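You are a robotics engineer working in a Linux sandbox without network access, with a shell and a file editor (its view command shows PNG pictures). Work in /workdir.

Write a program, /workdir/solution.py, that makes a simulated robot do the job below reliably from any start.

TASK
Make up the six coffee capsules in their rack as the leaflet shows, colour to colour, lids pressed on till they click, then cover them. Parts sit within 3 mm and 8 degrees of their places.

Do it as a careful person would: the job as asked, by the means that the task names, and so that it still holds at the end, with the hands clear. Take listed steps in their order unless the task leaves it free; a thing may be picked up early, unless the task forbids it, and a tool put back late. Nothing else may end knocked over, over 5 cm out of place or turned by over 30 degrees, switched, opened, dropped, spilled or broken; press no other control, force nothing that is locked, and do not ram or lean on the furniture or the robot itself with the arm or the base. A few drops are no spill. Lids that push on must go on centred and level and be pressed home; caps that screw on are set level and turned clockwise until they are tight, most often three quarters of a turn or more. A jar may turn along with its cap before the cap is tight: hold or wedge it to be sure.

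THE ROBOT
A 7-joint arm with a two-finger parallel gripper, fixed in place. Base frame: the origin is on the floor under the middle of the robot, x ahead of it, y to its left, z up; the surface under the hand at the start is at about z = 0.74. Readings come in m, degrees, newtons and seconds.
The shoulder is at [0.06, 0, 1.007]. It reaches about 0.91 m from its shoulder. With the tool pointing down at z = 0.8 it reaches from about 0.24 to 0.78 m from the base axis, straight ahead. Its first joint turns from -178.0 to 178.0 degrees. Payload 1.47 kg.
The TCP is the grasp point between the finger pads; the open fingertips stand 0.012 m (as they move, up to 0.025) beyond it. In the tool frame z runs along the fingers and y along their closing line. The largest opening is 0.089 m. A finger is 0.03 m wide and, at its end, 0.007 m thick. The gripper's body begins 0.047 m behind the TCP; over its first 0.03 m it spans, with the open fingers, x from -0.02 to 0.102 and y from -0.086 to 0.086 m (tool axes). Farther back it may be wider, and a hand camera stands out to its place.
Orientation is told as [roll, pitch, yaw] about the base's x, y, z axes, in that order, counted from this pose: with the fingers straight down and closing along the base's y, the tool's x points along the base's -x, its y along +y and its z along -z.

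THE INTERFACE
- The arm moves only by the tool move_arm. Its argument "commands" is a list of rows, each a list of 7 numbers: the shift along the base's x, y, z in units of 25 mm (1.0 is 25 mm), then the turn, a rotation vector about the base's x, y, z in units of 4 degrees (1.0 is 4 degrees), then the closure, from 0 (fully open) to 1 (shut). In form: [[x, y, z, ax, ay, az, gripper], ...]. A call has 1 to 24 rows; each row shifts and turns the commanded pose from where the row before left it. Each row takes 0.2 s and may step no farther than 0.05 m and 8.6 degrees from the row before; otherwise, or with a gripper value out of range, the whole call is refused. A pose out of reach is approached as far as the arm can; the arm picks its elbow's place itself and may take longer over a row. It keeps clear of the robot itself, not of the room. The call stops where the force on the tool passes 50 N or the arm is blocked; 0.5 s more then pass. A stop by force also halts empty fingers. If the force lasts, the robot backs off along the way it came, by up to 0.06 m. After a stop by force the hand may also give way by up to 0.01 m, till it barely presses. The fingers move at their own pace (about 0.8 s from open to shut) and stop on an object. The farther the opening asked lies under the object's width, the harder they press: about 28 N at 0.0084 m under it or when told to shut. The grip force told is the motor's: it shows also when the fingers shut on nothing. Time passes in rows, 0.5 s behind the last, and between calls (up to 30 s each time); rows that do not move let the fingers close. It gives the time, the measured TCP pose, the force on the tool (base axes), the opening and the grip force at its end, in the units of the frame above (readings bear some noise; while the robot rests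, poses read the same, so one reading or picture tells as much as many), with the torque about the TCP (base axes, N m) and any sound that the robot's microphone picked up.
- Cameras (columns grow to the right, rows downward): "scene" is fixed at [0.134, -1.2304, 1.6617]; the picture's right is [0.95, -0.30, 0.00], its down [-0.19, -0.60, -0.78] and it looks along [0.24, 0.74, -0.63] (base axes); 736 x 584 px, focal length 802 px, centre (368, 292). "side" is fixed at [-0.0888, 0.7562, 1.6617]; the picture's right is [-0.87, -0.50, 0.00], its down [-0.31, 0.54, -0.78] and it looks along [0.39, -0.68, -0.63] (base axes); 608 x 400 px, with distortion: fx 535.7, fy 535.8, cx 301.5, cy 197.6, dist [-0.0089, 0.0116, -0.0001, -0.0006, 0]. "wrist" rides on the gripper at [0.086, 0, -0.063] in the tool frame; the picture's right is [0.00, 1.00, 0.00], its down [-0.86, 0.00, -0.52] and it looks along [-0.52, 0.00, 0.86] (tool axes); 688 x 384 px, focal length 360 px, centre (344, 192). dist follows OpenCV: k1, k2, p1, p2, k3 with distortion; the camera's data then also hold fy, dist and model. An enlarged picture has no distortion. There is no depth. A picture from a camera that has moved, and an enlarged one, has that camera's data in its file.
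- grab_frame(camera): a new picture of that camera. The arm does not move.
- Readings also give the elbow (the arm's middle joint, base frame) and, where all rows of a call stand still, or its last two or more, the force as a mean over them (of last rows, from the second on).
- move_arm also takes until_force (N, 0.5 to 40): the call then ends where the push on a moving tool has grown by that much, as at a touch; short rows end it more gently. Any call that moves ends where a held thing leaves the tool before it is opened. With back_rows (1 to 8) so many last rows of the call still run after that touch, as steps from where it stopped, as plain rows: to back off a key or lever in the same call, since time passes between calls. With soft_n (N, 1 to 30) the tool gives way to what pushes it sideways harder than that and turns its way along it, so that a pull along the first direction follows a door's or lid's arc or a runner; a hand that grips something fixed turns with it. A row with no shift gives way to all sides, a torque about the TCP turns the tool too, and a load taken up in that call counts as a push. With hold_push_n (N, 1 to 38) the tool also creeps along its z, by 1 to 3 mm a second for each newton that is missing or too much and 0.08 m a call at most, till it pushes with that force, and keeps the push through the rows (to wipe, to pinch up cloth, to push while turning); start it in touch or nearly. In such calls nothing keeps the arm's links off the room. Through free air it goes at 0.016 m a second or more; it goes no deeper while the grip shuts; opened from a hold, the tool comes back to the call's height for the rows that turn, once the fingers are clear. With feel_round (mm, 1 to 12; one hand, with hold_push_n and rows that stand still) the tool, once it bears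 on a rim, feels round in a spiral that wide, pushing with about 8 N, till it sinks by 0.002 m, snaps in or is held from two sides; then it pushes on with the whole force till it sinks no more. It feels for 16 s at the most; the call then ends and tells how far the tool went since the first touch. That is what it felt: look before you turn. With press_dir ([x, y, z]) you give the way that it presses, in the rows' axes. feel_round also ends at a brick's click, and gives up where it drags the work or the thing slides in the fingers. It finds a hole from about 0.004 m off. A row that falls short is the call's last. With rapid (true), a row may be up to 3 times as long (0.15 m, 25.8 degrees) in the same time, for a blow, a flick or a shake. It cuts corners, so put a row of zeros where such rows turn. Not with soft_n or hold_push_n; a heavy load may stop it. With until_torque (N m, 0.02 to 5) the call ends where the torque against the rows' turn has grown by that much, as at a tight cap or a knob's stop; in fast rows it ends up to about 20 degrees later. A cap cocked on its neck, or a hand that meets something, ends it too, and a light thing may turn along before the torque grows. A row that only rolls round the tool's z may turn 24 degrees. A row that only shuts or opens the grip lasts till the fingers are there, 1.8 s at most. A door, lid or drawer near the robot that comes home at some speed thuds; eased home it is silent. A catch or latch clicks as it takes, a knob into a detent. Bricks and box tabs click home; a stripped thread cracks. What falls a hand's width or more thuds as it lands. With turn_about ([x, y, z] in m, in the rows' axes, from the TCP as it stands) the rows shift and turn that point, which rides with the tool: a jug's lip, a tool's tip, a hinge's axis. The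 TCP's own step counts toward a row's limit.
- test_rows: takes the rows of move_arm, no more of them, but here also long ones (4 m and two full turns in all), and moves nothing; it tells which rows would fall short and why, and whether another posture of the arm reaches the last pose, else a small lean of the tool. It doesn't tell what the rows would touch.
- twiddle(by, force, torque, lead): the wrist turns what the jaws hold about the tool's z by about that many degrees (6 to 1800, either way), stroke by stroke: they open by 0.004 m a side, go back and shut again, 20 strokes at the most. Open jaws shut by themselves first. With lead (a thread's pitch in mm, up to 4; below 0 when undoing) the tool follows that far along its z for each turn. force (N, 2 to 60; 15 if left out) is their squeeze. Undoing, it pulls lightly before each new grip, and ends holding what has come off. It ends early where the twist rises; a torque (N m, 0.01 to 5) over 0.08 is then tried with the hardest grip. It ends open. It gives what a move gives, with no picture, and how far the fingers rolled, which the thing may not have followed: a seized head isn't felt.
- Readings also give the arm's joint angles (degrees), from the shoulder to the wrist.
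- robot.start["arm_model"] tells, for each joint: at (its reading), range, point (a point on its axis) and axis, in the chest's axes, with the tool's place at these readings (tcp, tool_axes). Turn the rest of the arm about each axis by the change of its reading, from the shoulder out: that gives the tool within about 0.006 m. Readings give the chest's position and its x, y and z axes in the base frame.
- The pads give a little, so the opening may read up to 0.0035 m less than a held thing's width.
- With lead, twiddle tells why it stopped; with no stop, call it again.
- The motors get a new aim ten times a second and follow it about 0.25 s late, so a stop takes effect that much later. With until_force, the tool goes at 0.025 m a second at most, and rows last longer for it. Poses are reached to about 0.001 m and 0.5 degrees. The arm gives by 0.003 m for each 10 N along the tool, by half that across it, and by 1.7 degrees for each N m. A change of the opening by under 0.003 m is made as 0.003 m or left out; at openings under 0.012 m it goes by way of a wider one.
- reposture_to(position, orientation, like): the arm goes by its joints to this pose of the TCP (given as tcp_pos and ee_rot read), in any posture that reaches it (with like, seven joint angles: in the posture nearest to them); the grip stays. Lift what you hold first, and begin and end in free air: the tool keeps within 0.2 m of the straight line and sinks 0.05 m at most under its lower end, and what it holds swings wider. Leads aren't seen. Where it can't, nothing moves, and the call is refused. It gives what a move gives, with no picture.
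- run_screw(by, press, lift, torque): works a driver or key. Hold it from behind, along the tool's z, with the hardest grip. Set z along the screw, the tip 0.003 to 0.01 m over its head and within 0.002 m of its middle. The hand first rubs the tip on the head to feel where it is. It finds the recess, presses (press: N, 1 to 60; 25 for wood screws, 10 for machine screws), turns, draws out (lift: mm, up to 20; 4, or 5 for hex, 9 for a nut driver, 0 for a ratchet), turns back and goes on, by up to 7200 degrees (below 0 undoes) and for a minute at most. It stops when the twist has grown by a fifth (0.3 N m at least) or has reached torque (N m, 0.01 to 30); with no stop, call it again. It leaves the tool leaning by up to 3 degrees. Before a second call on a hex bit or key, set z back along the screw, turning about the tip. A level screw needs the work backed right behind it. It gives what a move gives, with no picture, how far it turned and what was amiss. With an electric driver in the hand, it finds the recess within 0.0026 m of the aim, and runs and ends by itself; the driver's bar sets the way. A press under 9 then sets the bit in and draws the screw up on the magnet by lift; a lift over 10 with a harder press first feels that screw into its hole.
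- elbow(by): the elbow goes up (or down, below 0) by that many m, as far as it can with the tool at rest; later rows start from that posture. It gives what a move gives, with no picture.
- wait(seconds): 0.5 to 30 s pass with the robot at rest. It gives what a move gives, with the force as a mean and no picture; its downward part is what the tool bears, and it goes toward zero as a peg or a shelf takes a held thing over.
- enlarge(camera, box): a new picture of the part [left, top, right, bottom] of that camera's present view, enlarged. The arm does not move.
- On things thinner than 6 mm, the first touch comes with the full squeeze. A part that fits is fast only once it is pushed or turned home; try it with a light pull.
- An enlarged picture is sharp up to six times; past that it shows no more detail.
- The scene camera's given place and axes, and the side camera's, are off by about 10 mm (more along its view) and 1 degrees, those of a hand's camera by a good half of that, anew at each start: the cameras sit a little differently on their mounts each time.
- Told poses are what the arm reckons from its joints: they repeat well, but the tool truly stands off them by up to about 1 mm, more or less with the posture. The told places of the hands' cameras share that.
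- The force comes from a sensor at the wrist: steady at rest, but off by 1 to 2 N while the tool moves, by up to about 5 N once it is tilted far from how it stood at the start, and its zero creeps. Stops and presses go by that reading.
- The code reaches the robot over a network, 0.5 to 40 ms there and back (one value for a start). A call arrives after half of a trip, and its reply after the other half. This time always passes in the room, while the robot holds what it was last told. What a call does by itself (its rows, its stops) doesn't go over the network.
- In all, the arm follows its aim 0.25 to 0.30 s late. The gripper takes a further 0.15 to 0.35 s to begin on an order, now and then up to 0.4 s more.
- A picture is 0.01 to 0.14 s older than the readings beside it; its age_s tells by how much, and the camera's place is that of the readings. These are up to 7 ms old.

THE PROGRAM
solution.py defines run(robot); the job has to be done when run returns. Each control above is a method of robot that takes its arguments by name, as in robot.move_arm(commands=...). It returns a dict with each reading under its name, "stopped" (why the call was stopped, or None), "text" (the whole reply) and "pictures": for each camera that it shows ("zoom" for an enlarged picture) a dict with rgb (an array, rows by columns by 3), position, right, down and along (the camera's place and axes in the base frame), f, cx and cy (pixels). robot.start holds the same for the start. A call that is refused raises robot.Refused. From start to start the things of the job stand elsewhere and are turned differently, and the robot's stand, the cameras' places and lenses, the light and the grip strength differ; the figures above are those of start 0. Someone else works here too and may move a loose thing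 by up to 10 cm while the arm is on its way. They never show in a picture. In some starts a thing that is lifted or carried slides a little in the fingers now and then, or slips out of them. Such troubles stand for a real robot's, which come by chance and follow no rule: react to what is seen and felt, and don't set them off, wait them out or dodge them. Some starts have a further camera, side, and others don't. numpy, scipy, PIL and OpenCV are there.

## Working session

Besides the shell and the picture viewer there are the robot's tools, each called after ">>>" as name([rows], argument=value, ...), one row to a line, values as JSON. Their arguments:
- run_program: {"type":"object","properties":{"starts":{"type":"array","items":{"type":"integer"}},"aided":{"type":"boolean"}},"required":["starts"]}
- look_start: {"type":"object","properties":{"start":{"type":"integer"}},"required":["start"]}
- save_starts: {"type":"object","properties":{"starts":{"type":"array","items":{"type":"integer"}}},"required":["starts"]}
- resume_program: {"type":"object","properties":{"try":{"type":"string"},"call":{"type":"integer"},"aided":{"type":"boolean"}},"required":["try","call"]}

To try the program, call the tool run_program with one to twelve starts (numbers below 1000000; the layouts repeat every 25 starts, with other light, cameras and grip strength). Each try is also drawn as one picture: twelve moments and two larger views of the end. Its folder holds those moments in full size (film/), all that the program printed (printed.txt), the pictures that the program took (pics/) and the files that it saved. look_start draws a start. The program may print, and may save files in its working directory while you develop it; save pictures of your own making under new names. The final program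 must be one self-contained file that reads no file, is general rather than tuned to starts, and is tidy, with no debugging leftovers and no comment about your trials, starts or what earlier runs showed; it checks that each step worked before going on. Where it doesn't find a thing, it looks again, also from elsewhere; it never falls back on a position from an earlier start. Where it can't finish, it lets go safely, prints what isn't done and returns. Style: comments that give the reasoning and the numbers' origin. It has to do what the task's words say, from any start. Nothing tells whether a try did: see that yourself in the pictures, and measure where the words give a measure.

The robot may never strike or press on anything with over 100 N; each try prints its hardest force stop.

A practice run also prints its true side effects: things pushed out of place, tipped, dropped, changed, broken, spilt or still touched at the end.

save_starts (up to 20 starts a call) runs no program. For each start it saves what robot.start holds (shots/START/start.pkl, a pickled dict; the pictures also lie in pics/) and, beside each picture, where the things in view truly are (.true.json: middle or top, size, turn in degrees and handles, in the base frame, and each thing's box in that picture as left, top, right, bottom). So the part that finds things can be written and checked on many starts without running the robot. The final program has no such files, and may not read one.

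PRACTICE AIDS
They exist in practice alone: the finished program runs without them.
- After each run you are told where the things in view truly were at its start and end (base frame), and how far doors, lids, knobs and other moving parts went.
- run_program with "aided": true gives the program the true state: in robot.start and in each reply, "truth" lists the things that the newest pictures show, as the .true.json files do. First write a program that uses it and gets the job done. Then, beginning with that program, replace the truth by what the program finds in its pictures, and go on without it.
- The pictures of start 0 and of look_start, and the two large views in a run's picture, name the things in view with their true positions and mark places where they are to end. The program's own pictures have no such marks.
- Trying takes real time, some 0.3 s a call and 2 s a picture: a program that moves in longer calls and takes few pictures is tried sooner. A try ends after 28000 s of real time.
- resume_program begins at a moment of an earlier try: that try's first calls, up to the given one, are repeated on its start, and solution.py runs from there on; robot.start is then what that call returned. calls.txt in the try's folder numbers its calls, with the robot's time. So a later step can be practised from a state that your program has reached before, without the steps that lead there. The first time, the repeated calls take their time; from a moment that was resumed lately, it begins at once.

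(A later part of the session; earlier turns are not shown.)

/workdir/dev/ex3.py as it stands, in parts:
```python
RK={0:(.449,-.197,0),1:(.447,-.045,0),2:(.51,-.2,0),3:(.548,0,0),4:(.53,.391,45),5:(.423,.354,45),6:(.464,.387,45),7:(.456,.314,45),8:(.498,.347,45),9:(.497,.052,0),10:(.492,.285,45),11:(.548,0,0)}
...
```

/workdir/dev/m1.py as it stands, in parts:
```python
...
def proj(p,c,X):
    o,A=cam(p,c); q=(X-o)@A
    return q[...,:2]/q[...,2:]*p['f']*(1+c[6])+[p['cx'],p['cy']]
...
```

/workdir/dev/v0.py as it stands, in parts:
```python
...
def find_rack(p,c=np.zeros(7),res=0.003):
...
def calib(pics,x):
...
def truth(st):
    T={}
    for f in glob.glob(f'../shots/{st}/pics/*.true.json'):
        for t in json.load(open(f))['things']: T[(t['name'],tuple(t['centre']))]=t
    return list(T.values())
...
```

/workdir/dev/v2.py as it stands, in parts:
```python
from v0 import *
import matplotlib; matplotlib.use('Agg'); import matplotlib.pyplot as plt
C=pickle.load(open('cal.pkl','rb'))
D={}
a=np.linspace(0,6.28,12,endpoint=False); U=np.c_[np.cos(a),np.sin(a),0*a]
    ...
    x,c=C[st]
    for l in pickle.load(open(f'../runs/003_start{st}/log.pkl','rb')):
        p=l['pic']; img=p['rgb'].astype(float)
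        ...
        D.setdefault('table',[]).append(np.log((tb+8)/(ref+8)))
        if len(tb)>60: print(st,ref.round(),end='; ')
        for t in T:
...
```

>>> run_program(starts=[0,1,2,3,4,5,6,7,8,9,10,11], aided=true)

```text
start 0: the program ran to its end; ended at 104 s after 88 calls; force stops 0; side effects: none; picture: runs/005_start0/film.png
truly, at the start (base frame, m): red capsule cup middle [0.425, 0.173, 0.753], turned 86.0 degrees; red coffee pad middle [0.322, 0.054, 0.749], turned 12.0 degrees; red capsule cup middle [0.569, -0.007, 0.753], turned 32.0 degrees; red coffee pad middle [0.628, 0.064, 0.749], turned -147.0 degrees; gold capsule cup middle [0.438, 0.031, 0.753], turned -86.0 degrees; gold coffee pad middle [0.227, -0.245, 0.749], turned 164.0 degrees; gold capsule cup middle [0.287, -0.09, 0.753], turned -67.0 degrees; gold coffee pad middle [0.356, 0.109, 0.749], turned -95.0 degrees; teal capsule cup middle [0.503, 0.159, 0.753], turned -46.0 degrees; teal coffee pad middle [0.397, 0.275, 0.749], turned -163.0 degrees; teal capsule cup middle [0.593, -0.192, 0.753], turned 50.0 degrees; teal coffee pad middle [0.377, -0.012, 0.749], turned -59.0 degrees; clear cover middle [0.536, -0.569, 0.769], turned 87.0 degrees; red capsule lid middle [0.431, -0.394, 0.745], turned 23.0 degrees; red capsule lid middle [0.306, -0.398, 0.745], turned 90.0 degrees; gold capsule lid middle [0.308, -0.487, 0.745], turned -178.0 degrees
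truly, at the end (base frame, m): red capsule cup middle [0.425, 0.173, 0.753], turned 86.0 degrees; red coffee pad middle [0.322, 0.054, 0.749], turned 12.0 degrees; red capsule cup middle [0.569, -0.007, 0.753], turned 32.0 degrees; red coffee pad middle [0.628, 0.064, 0.749], turned -147.0 degrees; gold capsule cup middle [0.438, 0.031, 0.753], turned -86.0 degrees; gold coffee pad middle [0.227, -0.245, 0.749], turned 164.0 degrees; gold capsule cup middle [0.287, -0.09, 0.753], turned -67.0 degrees; gold coffee pad middle [0.356, 0.109, 0.749], turned -95.0 degrees; teal capsule cup middle [0.503, 0.159, 0.753], turned -46.0 degrees; teal coffee pad middle [0.397, 0.275, 0.749], turned -163.0 degrees; teal capsule cup middle [0.593, -0.192, 0.753], turned 50.0 degrees; teal coffee pad middle [0.377, -0.012, 0.749], turned -59.0 degrees; clear cover middle [0.536, -0.569, 0.769], turned 87.0 degrees; red capsule lid middle [0.431, -0.394, 0.745], turned 23.0 degrees; red capsule lid middle [0.306, -0.398, 0.745], turned 90.0 degrees; gold capsule lid middle [0.308, -0.487, 0.745], turned -178.0 degrees

start 1: the program ran to its end; ended at 96 s after 84 calls; force stops 0; side effects: none; picture: runs/005_start1/film.png
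truly, at the start (base frame, m): red capsule cup middle [0.36, 0.279, 0.753], turned 36.0 degrees; red coffee pad middle [0.462, 0.367, 0.749], turned 4.0 degrees; red capsule cup middle [0.565, 0.23, 0.753], turned 74.0 degrees; red coffee pad middle [0.274, -0.027, 0.749], turned 11.0 degrees; gold capsule cup middle [0.423, 0.155, 0.753], turned 134.0 degrees; gold coffee pad middle [0.326, 0.426, 0.749], turned 52.0 degrees; gold capsule cup middle [0.321, 0.196, 0.753], turned 31.0 degrees; gold coffee pad middle [0.527, 0.175, 0.749], turned -168.0 degrees; teal capsule cup middle [0.514, 0.369, 0.753], turned -106.0 degrees; teal coffee pad middle [0.294, 0.077, 0.749], turned 153.0 degrees; teal capsule cup middle [0.249, 0.22, 0.753], turned 59.0 degrees; teal coffee pad middle [0.565, -0.036, 0.749], turned 67.0 degrees; clear cover middle [0.537, -0.283, 0.769], turned 179.0 degrees; red capsule lid middle [0.394, -0.451, 0.745], turned 83.0 degrees; red capsule lid middle [0.305, -0.113, 0.745], turned -89.0 degrees; gold capsule lid middle [0.375, -0.311, 0.745], turned 89.0 degrees
truly, at the end (base frame, m): red capsule cup middle [0.36, 0.279, 0.753], turned 36.0 degrees; red coffee pad middle [0.462, 0.367, 0.749], turned 4.0 degrees; red capsule cup middle [0.565, 0.23, 0.753], turned 74.0 degrees; red coffee pad middle [0.274, -0.027, 0.749], turned 11.0 degrees; gold capsule cup middle [0.423, 0.155, 0.753], turned 134.0 degrees; gold coffee pad middle [0.326, 0.426, 0.749], turned 52.0 degrees; gold capsule cup middle [0.321, 0.196, 0.753], turned 31.0 degrees; gold coffee pad middle [0.527, 0.175, 0.749], turned -168.0 degrees; teal capsule cup middle [0.514, 0.369, 0.753], turned -106.0 degrees; teal coffee pad middle [0.294, 0.077, 0.749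], turned 153.0 degrees; teal capsule cup middle [0.249, 0.22, 0.753], turned 59.0 degrees; teal coffee pad middle [0.565, -0.036, 0.749], turned 67.0 degrees; clear cover middle [0.537, -0.283, 0.769], turned 179.0 degrees; red capsule lid middle [0.394, -0.451, 0.745], turned 83.0 degrees; red capsule lid middle [0.305, -0.113, 0.745], turned -89.0 degrees; gold capsule lid middle [0.375, -0.311, 0.745], turned 89.0 degrees

start 2: the program ran to its end; ended at 101 s after 90 calls; force stops 0; side effects: none; picture: runs/005_start2/film.png
truly, at the start (base frame, m): red capsule cup middle [0.319, -0.065, 0.753], turned -180.0 degrees; red coffee pad middle [0.303, 0.218, 0.749], turned 61.0 degrees; red capsule cup middle [0.506, 0.156, 0.753], turned 82.0 degrees; red coffee pad middle [0.672, 0.203, 0.749], turned 9.0 degrees; gold capsule cup middle [0.453, 0.038, 0.753], turned 166.0 degrees; gold coffee pad middle [0.474, -0.357, 0.749], turned -16.0 degrees; gold capsule cup middle [0.487, 0.22, 0.753], turned 5.0 degrees; gold coffee pad middle [0.582, 0.15, 0.749], turned 97.0 degrees; teal capsule cup middle [0.553, 0.057, 0.753], turned -69.0 degrees; teal coffee pad middle [0.376, 0.0, 0.749], turned -125.0 degrees; teal capsule cup middle [0.509, -0.011, 0.753], turned 98.0 degrees; teal coffee pad middle [0.37, -0.179, 0.749], turned -139.0 degrees; clear cover middle [0.7, -0.476, 0.769], turned 76.0 degrees; red capsule lid middle [0.354, -0.545, 0.745], turned 161.0 degrees; red capsule lid middle [0.349, -0.398, 0.745], turned -133.0 degrees; gold capsule lid middle [0.399, -0.634, 0.745], turned 93.0 degrees
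truly, at the end (base frame, m): red capsule cup middle [0.319, -0.065, 0.753], turned -180.0 degrees; red coffee pad middle [0.303, 0.218, 0.749], turned 61.0 degrees; red capsule cup middle [0.506, 0.156, 0.753], turned 82.0 degrees; red coffee pad middle [0.672, 0.203, 0.749], turned 9.0 degrees; gold capsule cup middle [0.453, 0.038, 0.753], turned 166.0 degrees; gold coffee pad middle [0.474, -0.357, 0.749], turned -16.0 degrees; gold capsule cup middle [0.487, 0.22, 0.753], turned 5.0 degrees; gold coffee pad middle [0.582, 0.15, 0.749], turned 97.0 degrees; teal capsule cup middle [0.553, 0.057, 0.753], turned -69.0 degrees; teal coffee pad middle [0.376, 0.0, 0.749], turned -125.0 degrees; teal capsule cup middle [0.509, -0.011, 0.753], turned 98.0 degrees; teal coffee pad middle [0.37, -0.179, 0.749], turned -139.0 degrees; clear cover middle [0.7, -0.476, 0.769], turned 76.0 degrees; red capsule lid middle [0.354, -0.545, 0.745], turned 161.0 degrees; red capsule lid middle [0.349, -0.398, 0.745], turned -133.0 degrees; gold capsule lid middle [0.399, -0.634, 0.745], turned 93.0 degrees

start 3: the program ran to its end; ended at 114 s after 92 calls; force stops 0; side effects: none; picture: runs/005_start3/film.png
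truly, at the start (base frame, m): red capsule cup middle [0.562, 0.318, 0.753], turned -134.0 degrees; red coffee pad middle [0.354, 0.283, 0.749], turned 160.0 degrees; red capsule cup middle [0.412, -0.03, 0.753], turned 23.0 degrees; red coffee pad middle [0.596, -0.147, 0.749], turned 32.0 degrees; gold capsule cup middle [0.357, 0.03, 0.753], turned -14.0 degrees; gold coffee pad middle [0.458, 0.314, 0.749], turned -147.0 degrees; gold capsule cup middle [0.475, 0.204, 0.753], turned -136.0 degrees; gold coffee pad middle [0.648, 0.236, 0.749], turned 112.0 degrees; teal capsule cup middle [0.655, 0.41, 0.753], turned 163.0 degrees; teal coffee pad middle [0.459, 0.401, 0.749], turned 147.0 degrees; teal capsule cup middle [0.407, 0.31, 0.753], turned -10.0 degrees; teal coffee pad middle [0.381, 0.138, 0.749], turned 152.0 degrees; clear cover middle [0.753, -0.283, 0.769], turned 125.0 degrees; red capsule lid middle [0.534, -0.17, 0.745], turned -144.0 degrees; red capsule lid middle [0.415, -0.105, 0.745], turned -81.0 degrees; gold capsule lid middle [0.437, -0.171, 0.745], turned -117.0 degrees
truly, at the end (base frame, m): red capsule cup middle [0.562, 0.318, 0.753], turned -134.0 degrees; red coffee pad middle [0.354, 0.283, 0.749], turned 160.0 degrees; red capsule cup middle [0.412, -0.03, 0.753], turned 23.0 degrees; red coffee pad middle [0.596, -0.147, 0.749], turned 32.0 degrees; gold capsule cup middle [0.357, 0.03, 0.753], turned -14.0 degrees; gold coffee pad middle [0.458, 0.314, 0.749], turned -147.0 degrees; gold capsule cup middle [0.475, 0.204, 0.753], turned -136.0 degrees; gold coffee pad middle [0.648, 0.236, 0.749], turned 112.0 degrees; teal capsule cup middle [0.655, 0.41, 0.753], turned 163.0 degrees; teal coffee pad middle [0.459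, 0.401, 0.749], turned 147.0 degrees; teal capsule cup middle [0.407, 0.31, 0.753], turned -10.0 degrees; teal coffee pad middle [0.381, 0.138, 0.749], turned 152.0 degrees; clear cover middle [0.753, -0.283, 0.769], turned 125.0 degrees; red capsule lid middle [0.534, -0.17, 0.745], turned -144.0 degrees; red capsule lid middle [0.415, -0.105, 0.745], turned -81.0 degrees; gold capsule lid middle [0.437, -0.171, 0.745], turned -117.0 degrees

start 4: the program ran to its end; ended at 117 s after 94 calls; force stops 0; side effects: none; picture: runs/005_start4/film.png
truly, at the start (base frame, m): red capsule cup middle [0.138, 0.628, 0.753], turned 31.0 degrees; red coffee pad middle [0.495, 0.677, 0.749], turned -121.0 degrees; red capsule cup middle [0.435, 0.545, 0.753], turned 123.0 degrees; red coffee pad middle [0.356, 0.578, 0.749], turned -137.0 degrees; gold capsule cup middle [0.281, 0.426, 0.753], turned 115.0 degrees; gold coffee pad middle [0.255, 0.372, 0.749], turned -145.0 degrees; gold capsule cup middle [0.334, 0.696, 0.753], turned -113.0 degrees; gold coffee pad middle [0.541, 0.523, 0.749], turned -154.0 degrees; teal capsule cup middle [0.316, 0.326, 0.753], turned 95.0 degrees; teal coffee pad middle [0.202, 0.426, 0.749], turned -39.0 degrees; teal capsule cup middle [0.206, 0.61, 0.753], turned -53.0 degrees; teal coffee pad middle [0.247, 0.475, 0.749], turned 76.0 degrees; clear cover middle [0.812, 0.272, 0.769], turned -52.0 degrees; red capsule lid middle [0.64, 0.074, 0.745], turned -157.0 degrees; red capsule lid middle [0.484, 0.124, 0.745], turned -23.0 degrees; gold capsule lid middle [0.709, 0.141, 0.745], turned -87.0 degrees
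truly, at the end (base frame, m): red capsule cup middle [0.138, 0.628, 0.753], turned 31.0 degrees; red coffee pad middle [0.495, 0.677, 0.749], turned -121.0 degrees; red capsule cup middle [0.435, 0.545, 0.753], turned 123.0 degrees; red coffee pad middle [0.356, 0.578, 0.749], turned -137.0 degrees; gold capsule cup middle [0.281, 0.426, 0.753], turned 115.0 degrees; gold coffee pad middle [0.255, 0.372, 0.749], turned -145.0 degrees; gold capsule cup middle [0.334, 0.696, 0.753], turned -113.0 degrees; gold coffee pad middle [0.541, 0.523, 0.749], turned -154.0 degrees; teal capsule cup middle [0.316, 0.326, 0.753], turned 95.0 degrees; teal coffee pad middle [0.202, 0.426, 0.749], turned -39.0 degrees; teal capsule cup middle [0.206, 0.61, 0.753], turned -53.0 degrees; teal coffee pad middle [0.247, 0.475, 0.749], turned 76.0 degrees; clear cover middle [0.812, 0.272, 0.769], turned -52.0 degrees; red capsule lid middle [0.64, 0.074, 0.745], turned -157.0 degrees; red capsule lid middle [0.484, 0.124, 0.745], turned -23.0 degrees; gold capsule lid middle [0.709, 0.141, 0.745], turned -87.0 degrees

start 5: the program ran to its end; ended at 103 s after 90 calls; force stops 0; side effects: none; picture: runs/005_start5/film.png
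truly, at the start (base frame, m): red capsule cup middle [0.461, 0.46, 0.753], turned -146.0 degrees; red coffee pad middle [0.19, 0.725, 0.749], turned -129.0 degrees; red capsule cup middle [0.154, 0.505, 0.753], turned -76.0 degrees; red coffee pad middle [0.149, 0.681, 0.749], turned -111.0 degrees; gold capsule cup middle [0.164, 0.418, 0.753], turned 92.0 degrees; gold coffee pad middle [0.024, 0.545, 0.749], turned -32.0 degrees; gold capsule cup middle [0.178, 0.62, 0.753], turned 101.0 degrees; gold coffee pad middle [0.203, 0.473, 0.749], turned -175.0 degrees; teal capsule cup middle [0.247, 0.409, 0.753], turned -24.0 degrees; teal coffee pad middle [0.08, 0.493, 0.749], turned 8.0 degrees; teal capsule cup middle [0.051, 0.6, 0.753], turned 137.0 degrees; teal coffee pad middle [0.258, 0.523, 0.749], turned 54.0 degrees; clear cover middle [0.74, 0.095, 0.769], turned -108.0 degrees; red capsule lid middle [0.586, 0.287, 0.745], turned -72.0 degrees; red capsule lid middle [0.321, 0.228, 0.745], turned 22.0 degrees; gold capsule lid middle [0.447, 0.147, 0.745], turned 20.0 degrees
truly, at the end (base frame, m): red capsule cup middle [0.461, 0.46, 0.753], turned -146.0 degrees; red coffee pad middle [0.19, 0.725, 0.749], turned -129.0 degrees; red capsule cup middle [0.154, 0.505, 0.753], turned -76.0 degrees; red coffee pad middle [0.149, 0.681, 0.749], turned -111.0 degrees; gold capsule cup middle [0.164, 0.418, 0.753], turned 92.0 degrees; gold coffee pad middle [0.024, 0.545, 0.749], turned -32.0 degrees; gold capsule cup middle [0.178, 0.62, 0.753], turned 101.0 degrees; gold coffee pad middle [0.203, 0.473, 0.749], turned -175.0 degrees; teal capsule cup middle [0.247, 0.409, 0.753], turned -24.0 degrees; teal coffee pad middle [0.08, 0.493, 0.749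], turned 8.0 degrees; teal capsule cup middle [0.051, 0.6, 0.753], turned 137.0 degrees; teal coffee pad middle [0.258, 0.523, 0.749], turned 54.0 degrees; clear cover middle [0.74, 0.095, 0.769], turned -108.0 degrees; red capsule lid middle [0.586, 0.287, 0.745], turned -72.0 degrees; red capsule lid middle [0.321, 0.228, 0.745], turned 22.0 degrees; gold capsule lid middle [0.447, 0.147, 0.745], turned 20.0 degrees

start 6: the program ran to its end; ended at 111 s after 92 calls; force stops 0; side effects: none; picture: runs/005_start6/film.png
truly, at the start (base frame, m): red capsule cup middle [0.224, 0.351, 0.753], turned -98.0 degrees; red coffee pad middle [0.352, 0.509, 0.749], turned 33.0 degrees; red capsule cup middle [0.302, 0.568, 0.753], turned -15.0 degrees; red coffee pad middle [0.106, 0.466, 0.749], turned -171.0 degrees; gold capsule cup middle [0.35, 0.8, 0.753], turned 33.0 degrees; gold coffee pad middle [0.263, 0.466, 0.749], turned -19.0 degrees; gold capsule cup middle [0.08, 0.716, 0.753], turned -103.0 degrees; gold coffee pad middle [0.256, 0.402, 0.749], turned -51.0 degrees; teal capsule cup middle [0.321, 0.249, 0.753], turned 10.0 degrees; teal coffee pad middle [0.115, 0.597, 0.749], turned 156.0 degrees; teal capsule cup middle [0.279, 0.667, 0.753], turned 74.0 degrees; teal coffee pad middle [0.252, 0.726, 0.749], turned 132.0 degrees; clear cover middle [0.616, 0.25, 0.769], turned -137.0 degrees; red capsule lid middle [0.412, 0.233, 0.745], turned 14.0 degrees; red capsule lid middle [0.773, 0.15, 0.745], turned -37.0 degrees; gold capsule lid middle [0.492, 0.121, 0.745], turned 125.0 degrees
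truly, at the end (base frame, m): red capsule cup middle [0.224, 0.351, 0.753], turned -98.0 degrees; red coffee pad middle [0.352, 0.509, 0.749], turned 33.0 degrees; red capsule cup middle [0.302, 0.568, 0.753], turned -15.0 degrees; red coffee pad middle [0.106, 0.466, 0.749], turned -171.0 degrees; gold capsule cup middle [0.35, 0.8, 0.753], turned 33.0 degrees; gold coffee pad middle [0.263, 0.466, 0.749], turned -19.0 degrees; gold capsule cup middle [0.08, 0.716, 0.753], turned -103.0 degrees; gold coffee pad middle [0.256, 0.402, 0.749], turned -51.0 degrees; teal capsule cup middle [0.321, 0.249, 0.753], turned 10.0 degrees; teal coffee pad middle [0.115, 0.597, 0.749], turned 156.0 degrees; teal capsule cup middle [0.279, 0.667, 0.753], turned 74.0 degrees; teal coffee pad middle [0.252, 0.726, 0.749], turned 132.0 degrees; clear cover middle [0.616, 0.25, 0.769], turned -137.0 degrees; red capsule lid middle [0.412, 0.233, 0.745], turned 14.0 degrees; red capsule lid middle [0.773, 0.15, 0.745], turned -37.0 degrees; gold capsule lid middle [0.492, 0.121, 0.745], turned 125.0 degrees

start 7: the program ran to its end; ended at 117 s after 90 calls; force stops 0; side effects: none; picture: runs/005_start7/film.png
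truly, at the start (base frame, m): red capsule cup middle [0.221, 0.372, 0.753], turned 68.0 degrees; red coffee pad middle [0.167, 0.328, 0.749], turned 162.0 degrees; red capsule cup middle [0.235, 0.567, 0.753], turned 77.0 degrees; red coffee pad middle [0.291, 0.537, 0.749], turned 41.0 degrees; gold capsule cup middle [0.37, 0.193, 0.753], turned 9.0 degrees; gold coffee pad middle [0.366, 0.483, 0.749], turned -46.0 degrees; gold capsule cup middle [0.415, 0.673, 0.753], turned 66.0 degrees; gold coffee pad middle [0.475, 0.44, 0.749], turned -33.0 degrees; teal capsule cup middle [0.427, 0.496, 0.753], turned -172.0 degrees; teal coffee pad middle [0.161, 0.472, 0.749], turned -36.0 degrees; teal capsule cup middle [0.099, 0.66, 0.753], turned -78.0 degrees; teal coffee pad middle [0.2, 0.431, 0.749], turned -63.0 degrees; clear cover middle [0.8, 0.187, 0.769], turned 116.0 degrees; red capsule lid middle [0.568, 0.031, 0.745], turned -100.0 degrees; red capsule lid middle [0.273, 0.235, 0.745], turned 176.0 degrees; gold capsule lid middle [0.487, 0.047, 0.745], turned 158.0 degrees
truly, at the end (base frame, m): red capsule cup middle [0.221, 0.372, 0.753], turned 68.0 degrees; red coffee pad middle [0.167, 0.328, 0.749], turned 162.0 degrees; red capsule cup middle [0.235, 0.567, 0.753], turned 77.0 degrees; red coffee pad middle [0.291, 0.537, 0.749], turned 41.0 degrees; gold capsule cup middle [0.37, 0.193, 0.753], turned 9.0 degrees; gold coffee pad middle [0.366, 0.483, 0.749], turned -46.0 degrees; gold capsule cup middle [0.415, 0.673, 0.753], turned 66.0 degrees; gold coffee pad middle [0.475, 0.44, 0.749], turned -33.0 degrees; teal capsule cup middle [0.427, 0.496, 0.753], turned -172.0 degrees; teal coffee pad middle [0.161, 0.472, 0.749], turned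 -36.0 degrees; teal capsule cup middle [0.099, 0.66, 0.753], turned -78.0 degrees; teal coffee pad middle [0.2, 0.431, 0.749], turned -63.0 degrees; clear cover middle [0.8, 0.187, 0.769], turned 116.0 degrees; red capsule lid middle [0.568, 0.031, 0.745], turned -100.0 degrees; red capsule lid middle [0.273, 0.235, 0.745], turned 176.0 degrees; gold capsule lid middle [0.487, 0.047, 0.745], turned 158.0 degrees

start 8: the program ran to its end; ended at 124 s after 94 calls; force stops 0; side effects: none; picture: runs/005_start8/film.png
truly, at the start (base frame, m): red capsule cup middle [0.392, 0.51, 0.753], turned 54.0 degrees; red coffee pad middle [0.464, 0.573, 0.749], turned -30.0 degrees; red capsule cup middle [0.29, 0.472, 0.753], turned -126.0 degrees; red coffee pad middle [0.302, 0.66, 0.749], turned -57.0 degrees; gold capsule cup middle [0.338, 0.415, 0.753], turned -135.0 degrees; gold coffee pad middle [0.308, 0.372, 0.749], turned -40.0 degrees; gold capsule cup middle [0.31, 0.745, 0.753], turned 110.0 degrees; gold coffee pad middle [0.198, 0.465, 0.749], turned 96.0 degrees; teal capsule cup middle [0.209, 0.687, 0.753], turned 38.0 degrees; teal coffee pad middle [0.258, 0.397, 0.749], turned -51.0 degrees; teal capsule cup middle [0.237, 0.332, 0.753], turned 96.0 degrees; teal coffee pad middle [0.358, 0.614, 0.749], turned -2.0 degrees; clear cover middle [0.67, 0.226, 0.769], turned 52.0 degrees; red capsule lid middle [0.622, 0.017, 0.745], turned -123.0 degrees; red capsule lid middle [0.623, 0.409, 0.745], turned 123.0 degrees; gold capsule lid middle [0.566, 0.124, 0.745], turned 142.0 degrees
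truly, at the end (base frame, m): red capsule cup middle [0.392, 0.51, 0.753], turned 54.0 degrees; red coffee pad middle [0.464, 0.573, 0.749], turned -30.0 degrees; red capsule cup middle [0.29, 0.472, 0.753], turned -126.0 degrees; red coffee pad middle [0.302, 0.66, 0.749], turned -57.0 degrees; gold capsule cup middle [0.338, 0.415, 0.753], turned -135.0 degrees; gold coffee pad middle [0.308, 0.372, 0.749], turned -40.0 degrees; gold capsule cup middle [0.31, 0.745, 0.753], turned 110.0 degrees; gold coffee pad middle [0.198, 0.465, 0.749], turned 96.0 degrees; teal capsule cup middle [0.209, 0.687, 0.753], turned 38.0 degrees; teal coffee pad middle [0.258, 0.397, 0.749], turned -51.0 degrees; teal capsule cup middle [0.237, 0.332, 0.753], turned 96.0 degrees; teal coffee pad middle [0.358, 0.614, 0.749], turned -2.0 degrees; clear cover middle [0.67, 0.226, 0.769], turned 52.0 degrees; red capsule lid middle [0.622, 0.017, 0.745], turned -123.0 degrees; red capsule lid middle [0.623, 0.409, 0.745], turned 123.0 degrees; gold capsule lid middle [0.566, 0.124, 0.745], turned 142.0 degrees

start 9: the program ran to its end; ended at 103 s after 84 calls; force stops 0; side effects: none; picture: runs/005_start9/film.png
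truly, at the start (base frame, m): red capsule cup middle [0.387, 0.506, 0.753], turned -23.0 degrees; red coffee pad middle [0.466, 0.365, 0.749], turned -121.0 degrees; red capsule cup middle [0.394, 0.415, 0.753], turned 119.0 degrees; red coffee pad middle [0.592, 0.232, 0.749], turned 173.0 degrees; gold capsule cup middle [0.394, 0.211, 0.753], turned 84.0 degrees; gold coffee pad middle [0.33, -0.034, 0.749], turned 161.0 degrees; gold capsule cup middle [0.364, 0.084, 0.753], turned -139.0 degrees; gold coffee pad middle [0.535, 0.46, 0.749], turned 140.0 degrees; teal capsule cup middle [0.623, 0.094, 0.753], turned 26.0 degrees; teal coffee pad middle [0.618, 0.306, 0.749], turned -140.0 degrees; teal capsule cup middle [0.433, 0.287, 0.753], turned -77.0 degrees; teal coffee pad middle [0.585, 0.393, 0.749], turned -29.0 degrees; clear cover middle [0.67, -0.211, 0.769], turned -84.0 degrees; red capsule lid middle [0.518, -0.225, 0.745], turned 63.0 degrees; red capsule lid middle [0.33, 0.199, 0.745], turned -76.0 degrees; gold capsule lid middle [0.467, -0.148, 0.745], turned 137.0 degrees
truly, at the end (base frame, m): red capsule cup middle [0.387, 0.506, 0.753], turned -23.0 degrees; red coffee pad middle [0.466, 0.365, 0.749], turned -121.0 degrees; red capsule cup middle [0.394, 0.415, 0.753], turned 119.0 degrees; red coffee pad middle [0.592, 0.232, 0.749], turned 173.0 degrees; gold capsule cup middle [0.394, 0.211, 0.753], turned 84.0 degrees; gold coffee pad middle [0.33, -0.034, 0.749], turned 161.0 degrees; gold capsule cup middle [0.364, 0.084, 0.753], turned -139.0 degrees; gold coffee pad middle [0.535, 0.46, 0.749], turned 140.0 degrees; teal capsule cup middle [0.623, 0.094, 0.753], turned 26.0 degrees; teal coffee pad middle [0.618,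 0.306, 0.749], turned -140.0 degrees; teal capsule cup middle [0.433, 0.287, 0.753], turned -77.0 degrees; teal coffee pad middle [0.585, 0.393, 0.749], turned -29.0 degrees; clear cover middle [0.67, -0.211, 0.769], turned -84.0 degrees; red capsule lid middle [0.518, -0.225, 0.745], turned 63.0 degrees; red capsule lid middle [0.33, 0.199, 0.745], turned -76.0 degrees; gold capsule lid middle [0.467, -0.148, 0.745], turned 137.0 degrees

start 10: the program ran to its end; ended at 112 s after 92 calls; force stops 0; side effects: none; picture: runs/005_start10/film.png
truly, at the start (base frame, m): red capsule cup middle [0.571, 0.373, 0.753], turned 31.0 degrees; red coffee pad middle [0.298, 0.279, 0.749], turned -64.0 degrees; red capsule cup middle [0.241, 0.418, 0.753], turned 151.0 degrees; red coffee pad middle [0.062, 0.449, 0.749], turned 91.0 degrees; gold capsule cup middle [0.354, 0.353, 0.753], turned 7.0 degrees; gold coffee pad middle [0.129, 0.389, 0.749], turned -69.0 degrees; gold capsule cup middle [0.263, 0.531, 0.753], turned 102.0 degrees; gold coffee pad middle [0.514, 0.467, 0.749], turned -151.0 degrees; teal capsule cup middle [0.376, 0.521, 0.753], turned -85.0 degrees; teal coffee pad middle [0.163, 0.47, 0.749], turned 162.0 degrees; teal capsule cup middle [0.28, 0.373, 0.753], turned 151.0 degrees; teal coffee pad middle [0.403, 0.589, 0.749], turned 76.0 degrees; clear cover middle [0.81, 0.171, 0.769], turned -59.0 degrees; red capsule lid middle [0.644, 0.29, 0.745], turned -108.0 degrees; red capsule lid middle [0.634, 0.093, 0.745], turned 93.0 degrees; gold capsule lid middle [0.418, 0.082, 0.745], turned -120.0 degrees
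truly, at the end (base frame, m): red capsule cup middle [0.571, 0.373, 0.753], turned 31.0 degrees; red coffee pad middle [0.298, 0.279, 0.749], turned -64.0 degrees; red capsule cup middle [0.241, 0.418, 0.753], turned 151.0 degrees; red coffee pad middle [0.062, 0.449, 0.749], turned 91.0 degrees; gold capsule cup middle [0.354, 0.353, 0.753], turned 7.0 degrees; gold coffee pad middle [0.129, 0.389, 0.749], turned -69.0 degrees; gold capsule cup middle [0.263, 0.531, 0.753], turned 102.0 degrees; gold coffee pad middle [0.514, 0.467, 0.749], turned -151.0 degrees; teal capsule cup middle [0.376, 0.521, 0.753], turned -85.0 degrees; teal coffee pad middle [0.163, 0.47, 0.749], turned 162.0 degrees; teal capsule cup middle [0.28, 0.373, 0.753], turned 151.0 degrees; teal coffee pad middle [0.403, 0.589, 0.749], turned 76.0 degrees; clear cover middle [0.81, 0.171, 0.769], turned -59.0 degrees; red capsule lid middle [0.644, 0.29, 0.745], turned -108.0 degrees; red capsule lid middle [0.634, 0.093, 0.745], turned 93.0 degrees; gold capsule lid middle [0.418, 0.082, 0.745], turned -120.0 degrees

start 11: the program ran to its end; ended at 112 s after 94 calls; force stops 0; side effects: none; picture: runs/005_start11/film.png
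truly, at the start (base frame, m): red capsule cup middle [0.47, 0.2, 0.753], turned -46.0 degrees; red coffee pad middle [0.547, 0.226, 0.749], turned -19.0 degrees; red capsule cup middle [0.401, 0.145, 0.753], turned -18.0 degrees; red coffee pad middle [0.371, 0.376, 0.749], turned 33.0 degrees; gold capsule cup middle [0.616, 0.396, 0.753], turned -73.0 degrees; gold coffee pad middle [0.372, -0.112, 0.749], turned 67.0 degrees; gold capsule cup middle [0.358, 0.015, 0.753], turned 146.0 degrees; gold coffee pad middle [0.671, 0.211, 0.749], turned -50.0 degrees; teal capsule cup middle [0.513, 0.509, 0.753], turned 53.0 degrees; teal coffee pad middle [0.607, 0.168, 0.749], turned -1.0 degrees; teal capsule cup middle [0.796, 0.27, 0.753], turned 169.0 degrees; teal coffee pad middle [0.541, 0.386, 0.749], turned -127.0 degrees; clear cover middle [0.638, -0.354, 0.769], turned 113.0 degrees; red capsule lid middle [0.472, -0.192, 0.745], turned -59.0 degrees; red capsule lid middle [0.397, -0.259, 0.745], turned 157.0 degrees; gold capsule lid middle [0.49, -0.3, 0.745], turned -7.0 degrees
truly, at the end (base frame, m): red capsule cup middle [0.47, 0.2, 0.753], turned -46.0 degrees; red coffee pad middle [0.547, 0.226, 0.749], turned -19.0 degrees; red capsule cup middle [0.401, 0.145, 0.753], turned -18.0 degrees; red coffee pad middle [0.371, 0.376, 0.749], turned 33.0 degrees; gold capsule cup middle [0.616, 0.396, 0.753], turned -73.0 degrees; gold coffee pad middle [0.372, -0.112, 0.749], turned 67.0 degrees; gold capsule cup middle [0.358, 0.015, 0.753], turned 146.0 degrees; gold coffee pad middle [0.671, 0.211, 0.749], turned -50.0 degrees; teal capsule cup middle [0.513, 0.509, 0.753], turned 53.0 degrees; teal coffee pad middle [0.607, 0.168, 0.749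], turned -1.0 degrees; teal capsule cup middle [0.796, 0.27, 0.753], turned 169.0 degrees; teal coffee pad middle [0.541, 0.386, 0.749], turned -127.0 degrees; clear cover middle [0.638, -0.354, 0.769], turned 113.0 degrees; red capsule lid middle [0.472, -0.192, 0.745], turned -59.0 degrees; red capsule lid middle [0.397, -0.259, 0.745], turned 157.0 degrees; gold capsule lid middle [0.49, -0.3, 0.745], turned -7.0 degrees
```

```bash
cd /workdir/dev
cat > v1.py <<'E'
from v0 import *
exec(open('ex3.py').read().split('def run')[0])
out={}
for st in range(12):
    L=[l['pic'] for l in pickle.load(open(f'../runs/005_start{st}/log.pkl','rb')) if l['tag']=='rack']
    b=find_rack(L[3]); yaw=b[3] if b[3]<2 else b[3]-np.pi
    x=np.array([*RK[st][:2],0.762,np.radians(RK[st][2])])
    if st==2: x[:2]=b[1:3]
    x,c,m=calib(L,x); 
    print(st,x.round(4),np.hypot(x[0]-.06,x[1]).round(3),(c[:3]*1e3).round(1),np.degrees(c[3:6]).round(2),m.round(2))
    out[st]=(x,c)
pickle.dump(out,open('cal.pkl','wb'))
E
python3 v1.py
python3 - <<'E'
s=open('v2.py').read()
s=s.replace("import matplotlib; matplotlib.use('Agg'); import matplotlib.pyplot as plt\n","")
s=s.replace("for l in pickle.load(open(f'../runs/003_start{st}/log.pkl','rb')):","for l in pickle.load(open(f'../runs/003_start{st}/log.pkl','rb'))+pickle.load(open(f'../runs/005_start{st}/log.pkl','rb')):")
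s=s.replace("if len(tb)>60: print(st,ref.round(),end='; ')","refs.setdefault(st,[]).append(ref)").replace("D={}","D={};refs={}")
s=s.split('fig,ax')[0]+'''
for st,r in refs.items():
    r=np.array(r); print(st,np.median(r,0).round(),'G',np.percentile(r[:,1],[5,95]).round(),'sd',np.log(r[:,0]/r[:,1]).std().round(3),np.log(r[:,1]/r[:,2]).std().round(3))
W=np.full((900,1500,3),255,np.uint8); rng=np.random.default_rng(1)
for i,(k,v) in enumerate(sorted(D.items())):
    v=np.vstack(v); A=v[:,0]-v[:,1]; B=v[:,1]-v[:,2]; col=rng.integers(0,220,3).tolist()
    W[(650-B*400).astype(int).clip(0,899),(600+A*400).astype(int).clip(0,1499)]=col
    cv2.putText(W,k,(10,20+20*i),0,.6,col,2)
    print(k,[np.percentile(q,[5,50,95]).round(2).tolist() for q in (A,B,v[:,1])])
W[650,::4]=0;W[::4,600]=0
cv2.imwrite('/tmp/a.png',W)
'''
open('v2.py','w').write(s)
E
python3 v2.py
```

```text
0 [ 0.4463 -0.2001  0.7622 -0.0011] 0.435 [ 3.4 -4.5 -6.9] [ 0.17 -0.34  0.55] 0.23
1 [ 0.4455 -0.0498  0.7613  0.0125] 0.389 [ 6.2 -4.1 -5. ] [ 0.1   0.22 -0.09] 0.3
2 [ 0.5275 -0.1725  0.7623  0.0189] 0.498 [-0.9 -0.7  4.5] [-0.44  0.08  0.1 ] 2.42
3 [ 0.5448 -0.0008  0.7625 -0.0077] 0.485 [ 1.3 -3.  -5.2] [-0.35 -0.31  0.44] 0.32
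4 [0.5275 0.3852 0.7615 0.7794] 0.606 [ 0.1 -2.6 -6.6] [-0.24 -0.3   0.44] 0.35
5 [0.4209 0.3503 0.762  0.7853] 0.503 [ 2.5 -3.1 -4.8] [-0.06 -0.22 -0.03] 0.31
6 [0.4558 0.3851 0.7618 0.7753] 0.552 [  6.4  -0.6 -10.2] [-0.52 -0.1   0.59] 0.38
7 [0.4565 0.315  0.7616 0.7801] 0.506 [ 1.1  0.6 11. ] [-0.13 -0.68 -0.21] 0.45
8 [0.4914 0.3497 0.76   0.7882] 0.555 [ 2.7 -0.1  8.4] [-0.76  0.38 -0.76] 0.38
9 [ 0.495   0.05    0.7624 -0.0148] 0.438 [ 0.7 -2.3 -3. ] [ 0.49 -0.52  0.69] 0.4
10 [0.4911 0.2806 0.7623 0.7835] 0.514 [ 4.4 -2.2 -4.8] [-0.59  0.54  1.18] 0.41
11 [ 0.5447  0.0012  0.7608 -0.0016] 0.485 [-1.8  0.4  4.1] [ 0.81 -0.3  -0.02] 0.25
0 [176. 164. 134.] G [149. 181.] sd 0.003 0.008
1 [176. 163. 130.] G [150. 175.] sd 0.006 0.006
2 [172. 147. 107.] G [134. 158.] sd 0.01 0.008
3 [160. 144. 107.] G [128. 166.] sd 0.009 0.008
4 [179. 168. 138.] G [149. 187.] sd 0.029 0.023
5 [175. 164. 134.] G [155. 177.] sd 0.006 0.01
6 [174. 151. 118.] G [144. 163.] sd 0.005 0.006
7 [178. 156. 124.] G [147. 170.] sd 0.006 0.01
8 [175. 157. 120.] G [148. 173.] sd 0.008 0.008
9 [176. 158. 126.] G [146. 172.] sd 0.003 0.008
10 [163. 142. 117.] G [127. 153.] sd 0.007 0.007
11 [161. 156. 126.] G [142. 174.] sd 0.007 0.008
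cover [[-0.07, -0.04, -0.03], [-0.09, -0.06, -0.04], [-0.4, -0.26, -0.16]]
cream [[-0.01, 0.05, 0.1], [-0.02, 0.05, 0.11], [-0.32, -0.08, 0.04]]
foil [[-0.06, -0.03, -0.0], [-0.17, -0.1, -0.08], [-0.32, -0.22, 0.3]]
gold cup [[0.11, 0.41, 0.68], [0.23, 0.9, 1.38], [-2.01, -1.18, -0.12]]
gold lid [[0.16, 0.19, 0.21], [0.46, 0.61, 0.66], [-0.32, -0.25, -0.16]]
gold pad [[0.15, 0.18, 0.2], [0.45, 0.56, 0.6], [-0.31, -0.26, -0.15]]
knob [[0.15, 0.16, 0.18], [0.19, 0.21, 0.23], [-0.2, -0.12, -0.06]]
red cup [[0.27, 1.26, 1.67], [-0.29, -0.1, 0.09], [-3.04, -2.64, -0.75]]
red lid [[0.42, 0.85, 0.93], [-0.15, -0.07, 0.02], [-1.26, -1.16, -0.68]]
red pad [[0.66, 0.82, 0.86], [-0.14, -0.11, 0.05], [-1.22, -1.14, -0.99]]
table [[-0.02, -0.0, 0.17], [-0.02, -0.0, 0.14], [-0.33, -0.0, 0.08]]
teal cup [[-1.31, -0.93, -0.14], [-0.36, -0.26, -0.07], [-2.46, -1.57, -0.33]]
teal pad [[-0.73, -0.67, -0.35], [-0.26, -0.23, -0.14], [-0.59, -0.5, -0.38]]
```

View /tmp/a.png

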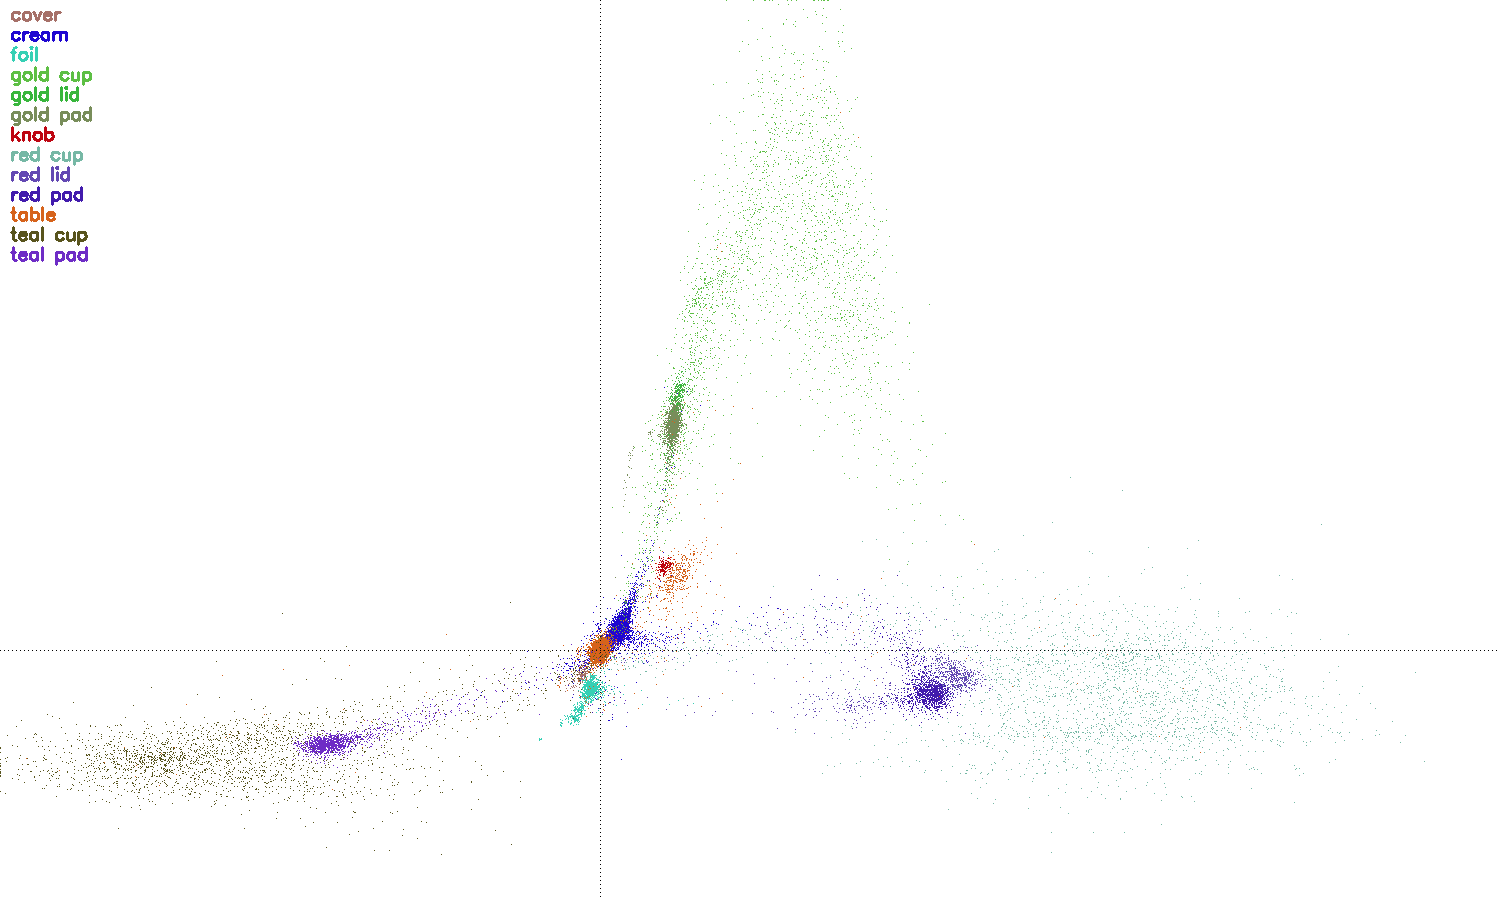

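```bash
cd /workdir/dev; cat > v3.py <<'E'
from v0 import *
C=pickle.load(open('cal.pkl','rb'))
tiles=[]
for st,names in [(0,['gold capsule cup','teal coffee pad','gold coffee pad','red capsule lid','gold capsule lid','clear cover']),(6,['red capsule cup','teal capsule cup','gold coffee pad','gold capsule lid','gold capsule cup','clear cover']),(10,['gold capsule cup','red coffee pad','gold coffee pad','red capsule lid','gold capsule lid','clear cover'])]:
    x,c=C[st]; L=pickle.load(open(f'../runs/005_start{st}/log.pkl','rb')); row=[]
    for n in names:
        l=[l for l in L if l['tag']==n][0]; p=l['pic']
        t=min([t for t in truth(st) if t['name']==n],key=lambda t:np.linalg.norm(t['centre'][:2]-l['p'][:2]))
        u,v=proj(p,c,np.array(t['centre'])+[0,0,0.018*(n=='clear cover')]); k=3.2
        M=np.array([[k,0,150-k*(u-.5)],[0,k,150-k*(v-.5)]]); row.append(cv2.warpAffine(p['rgb'],M,(300,300),flags=cv2.INTER_CUBIC))
    tiles.append(np.hstack(row))
cv2.imwrite('/tmp/a.png',np.vstack(tiles)[...,::-1])
E
python3 v3.py
```

```text
(no output)
```

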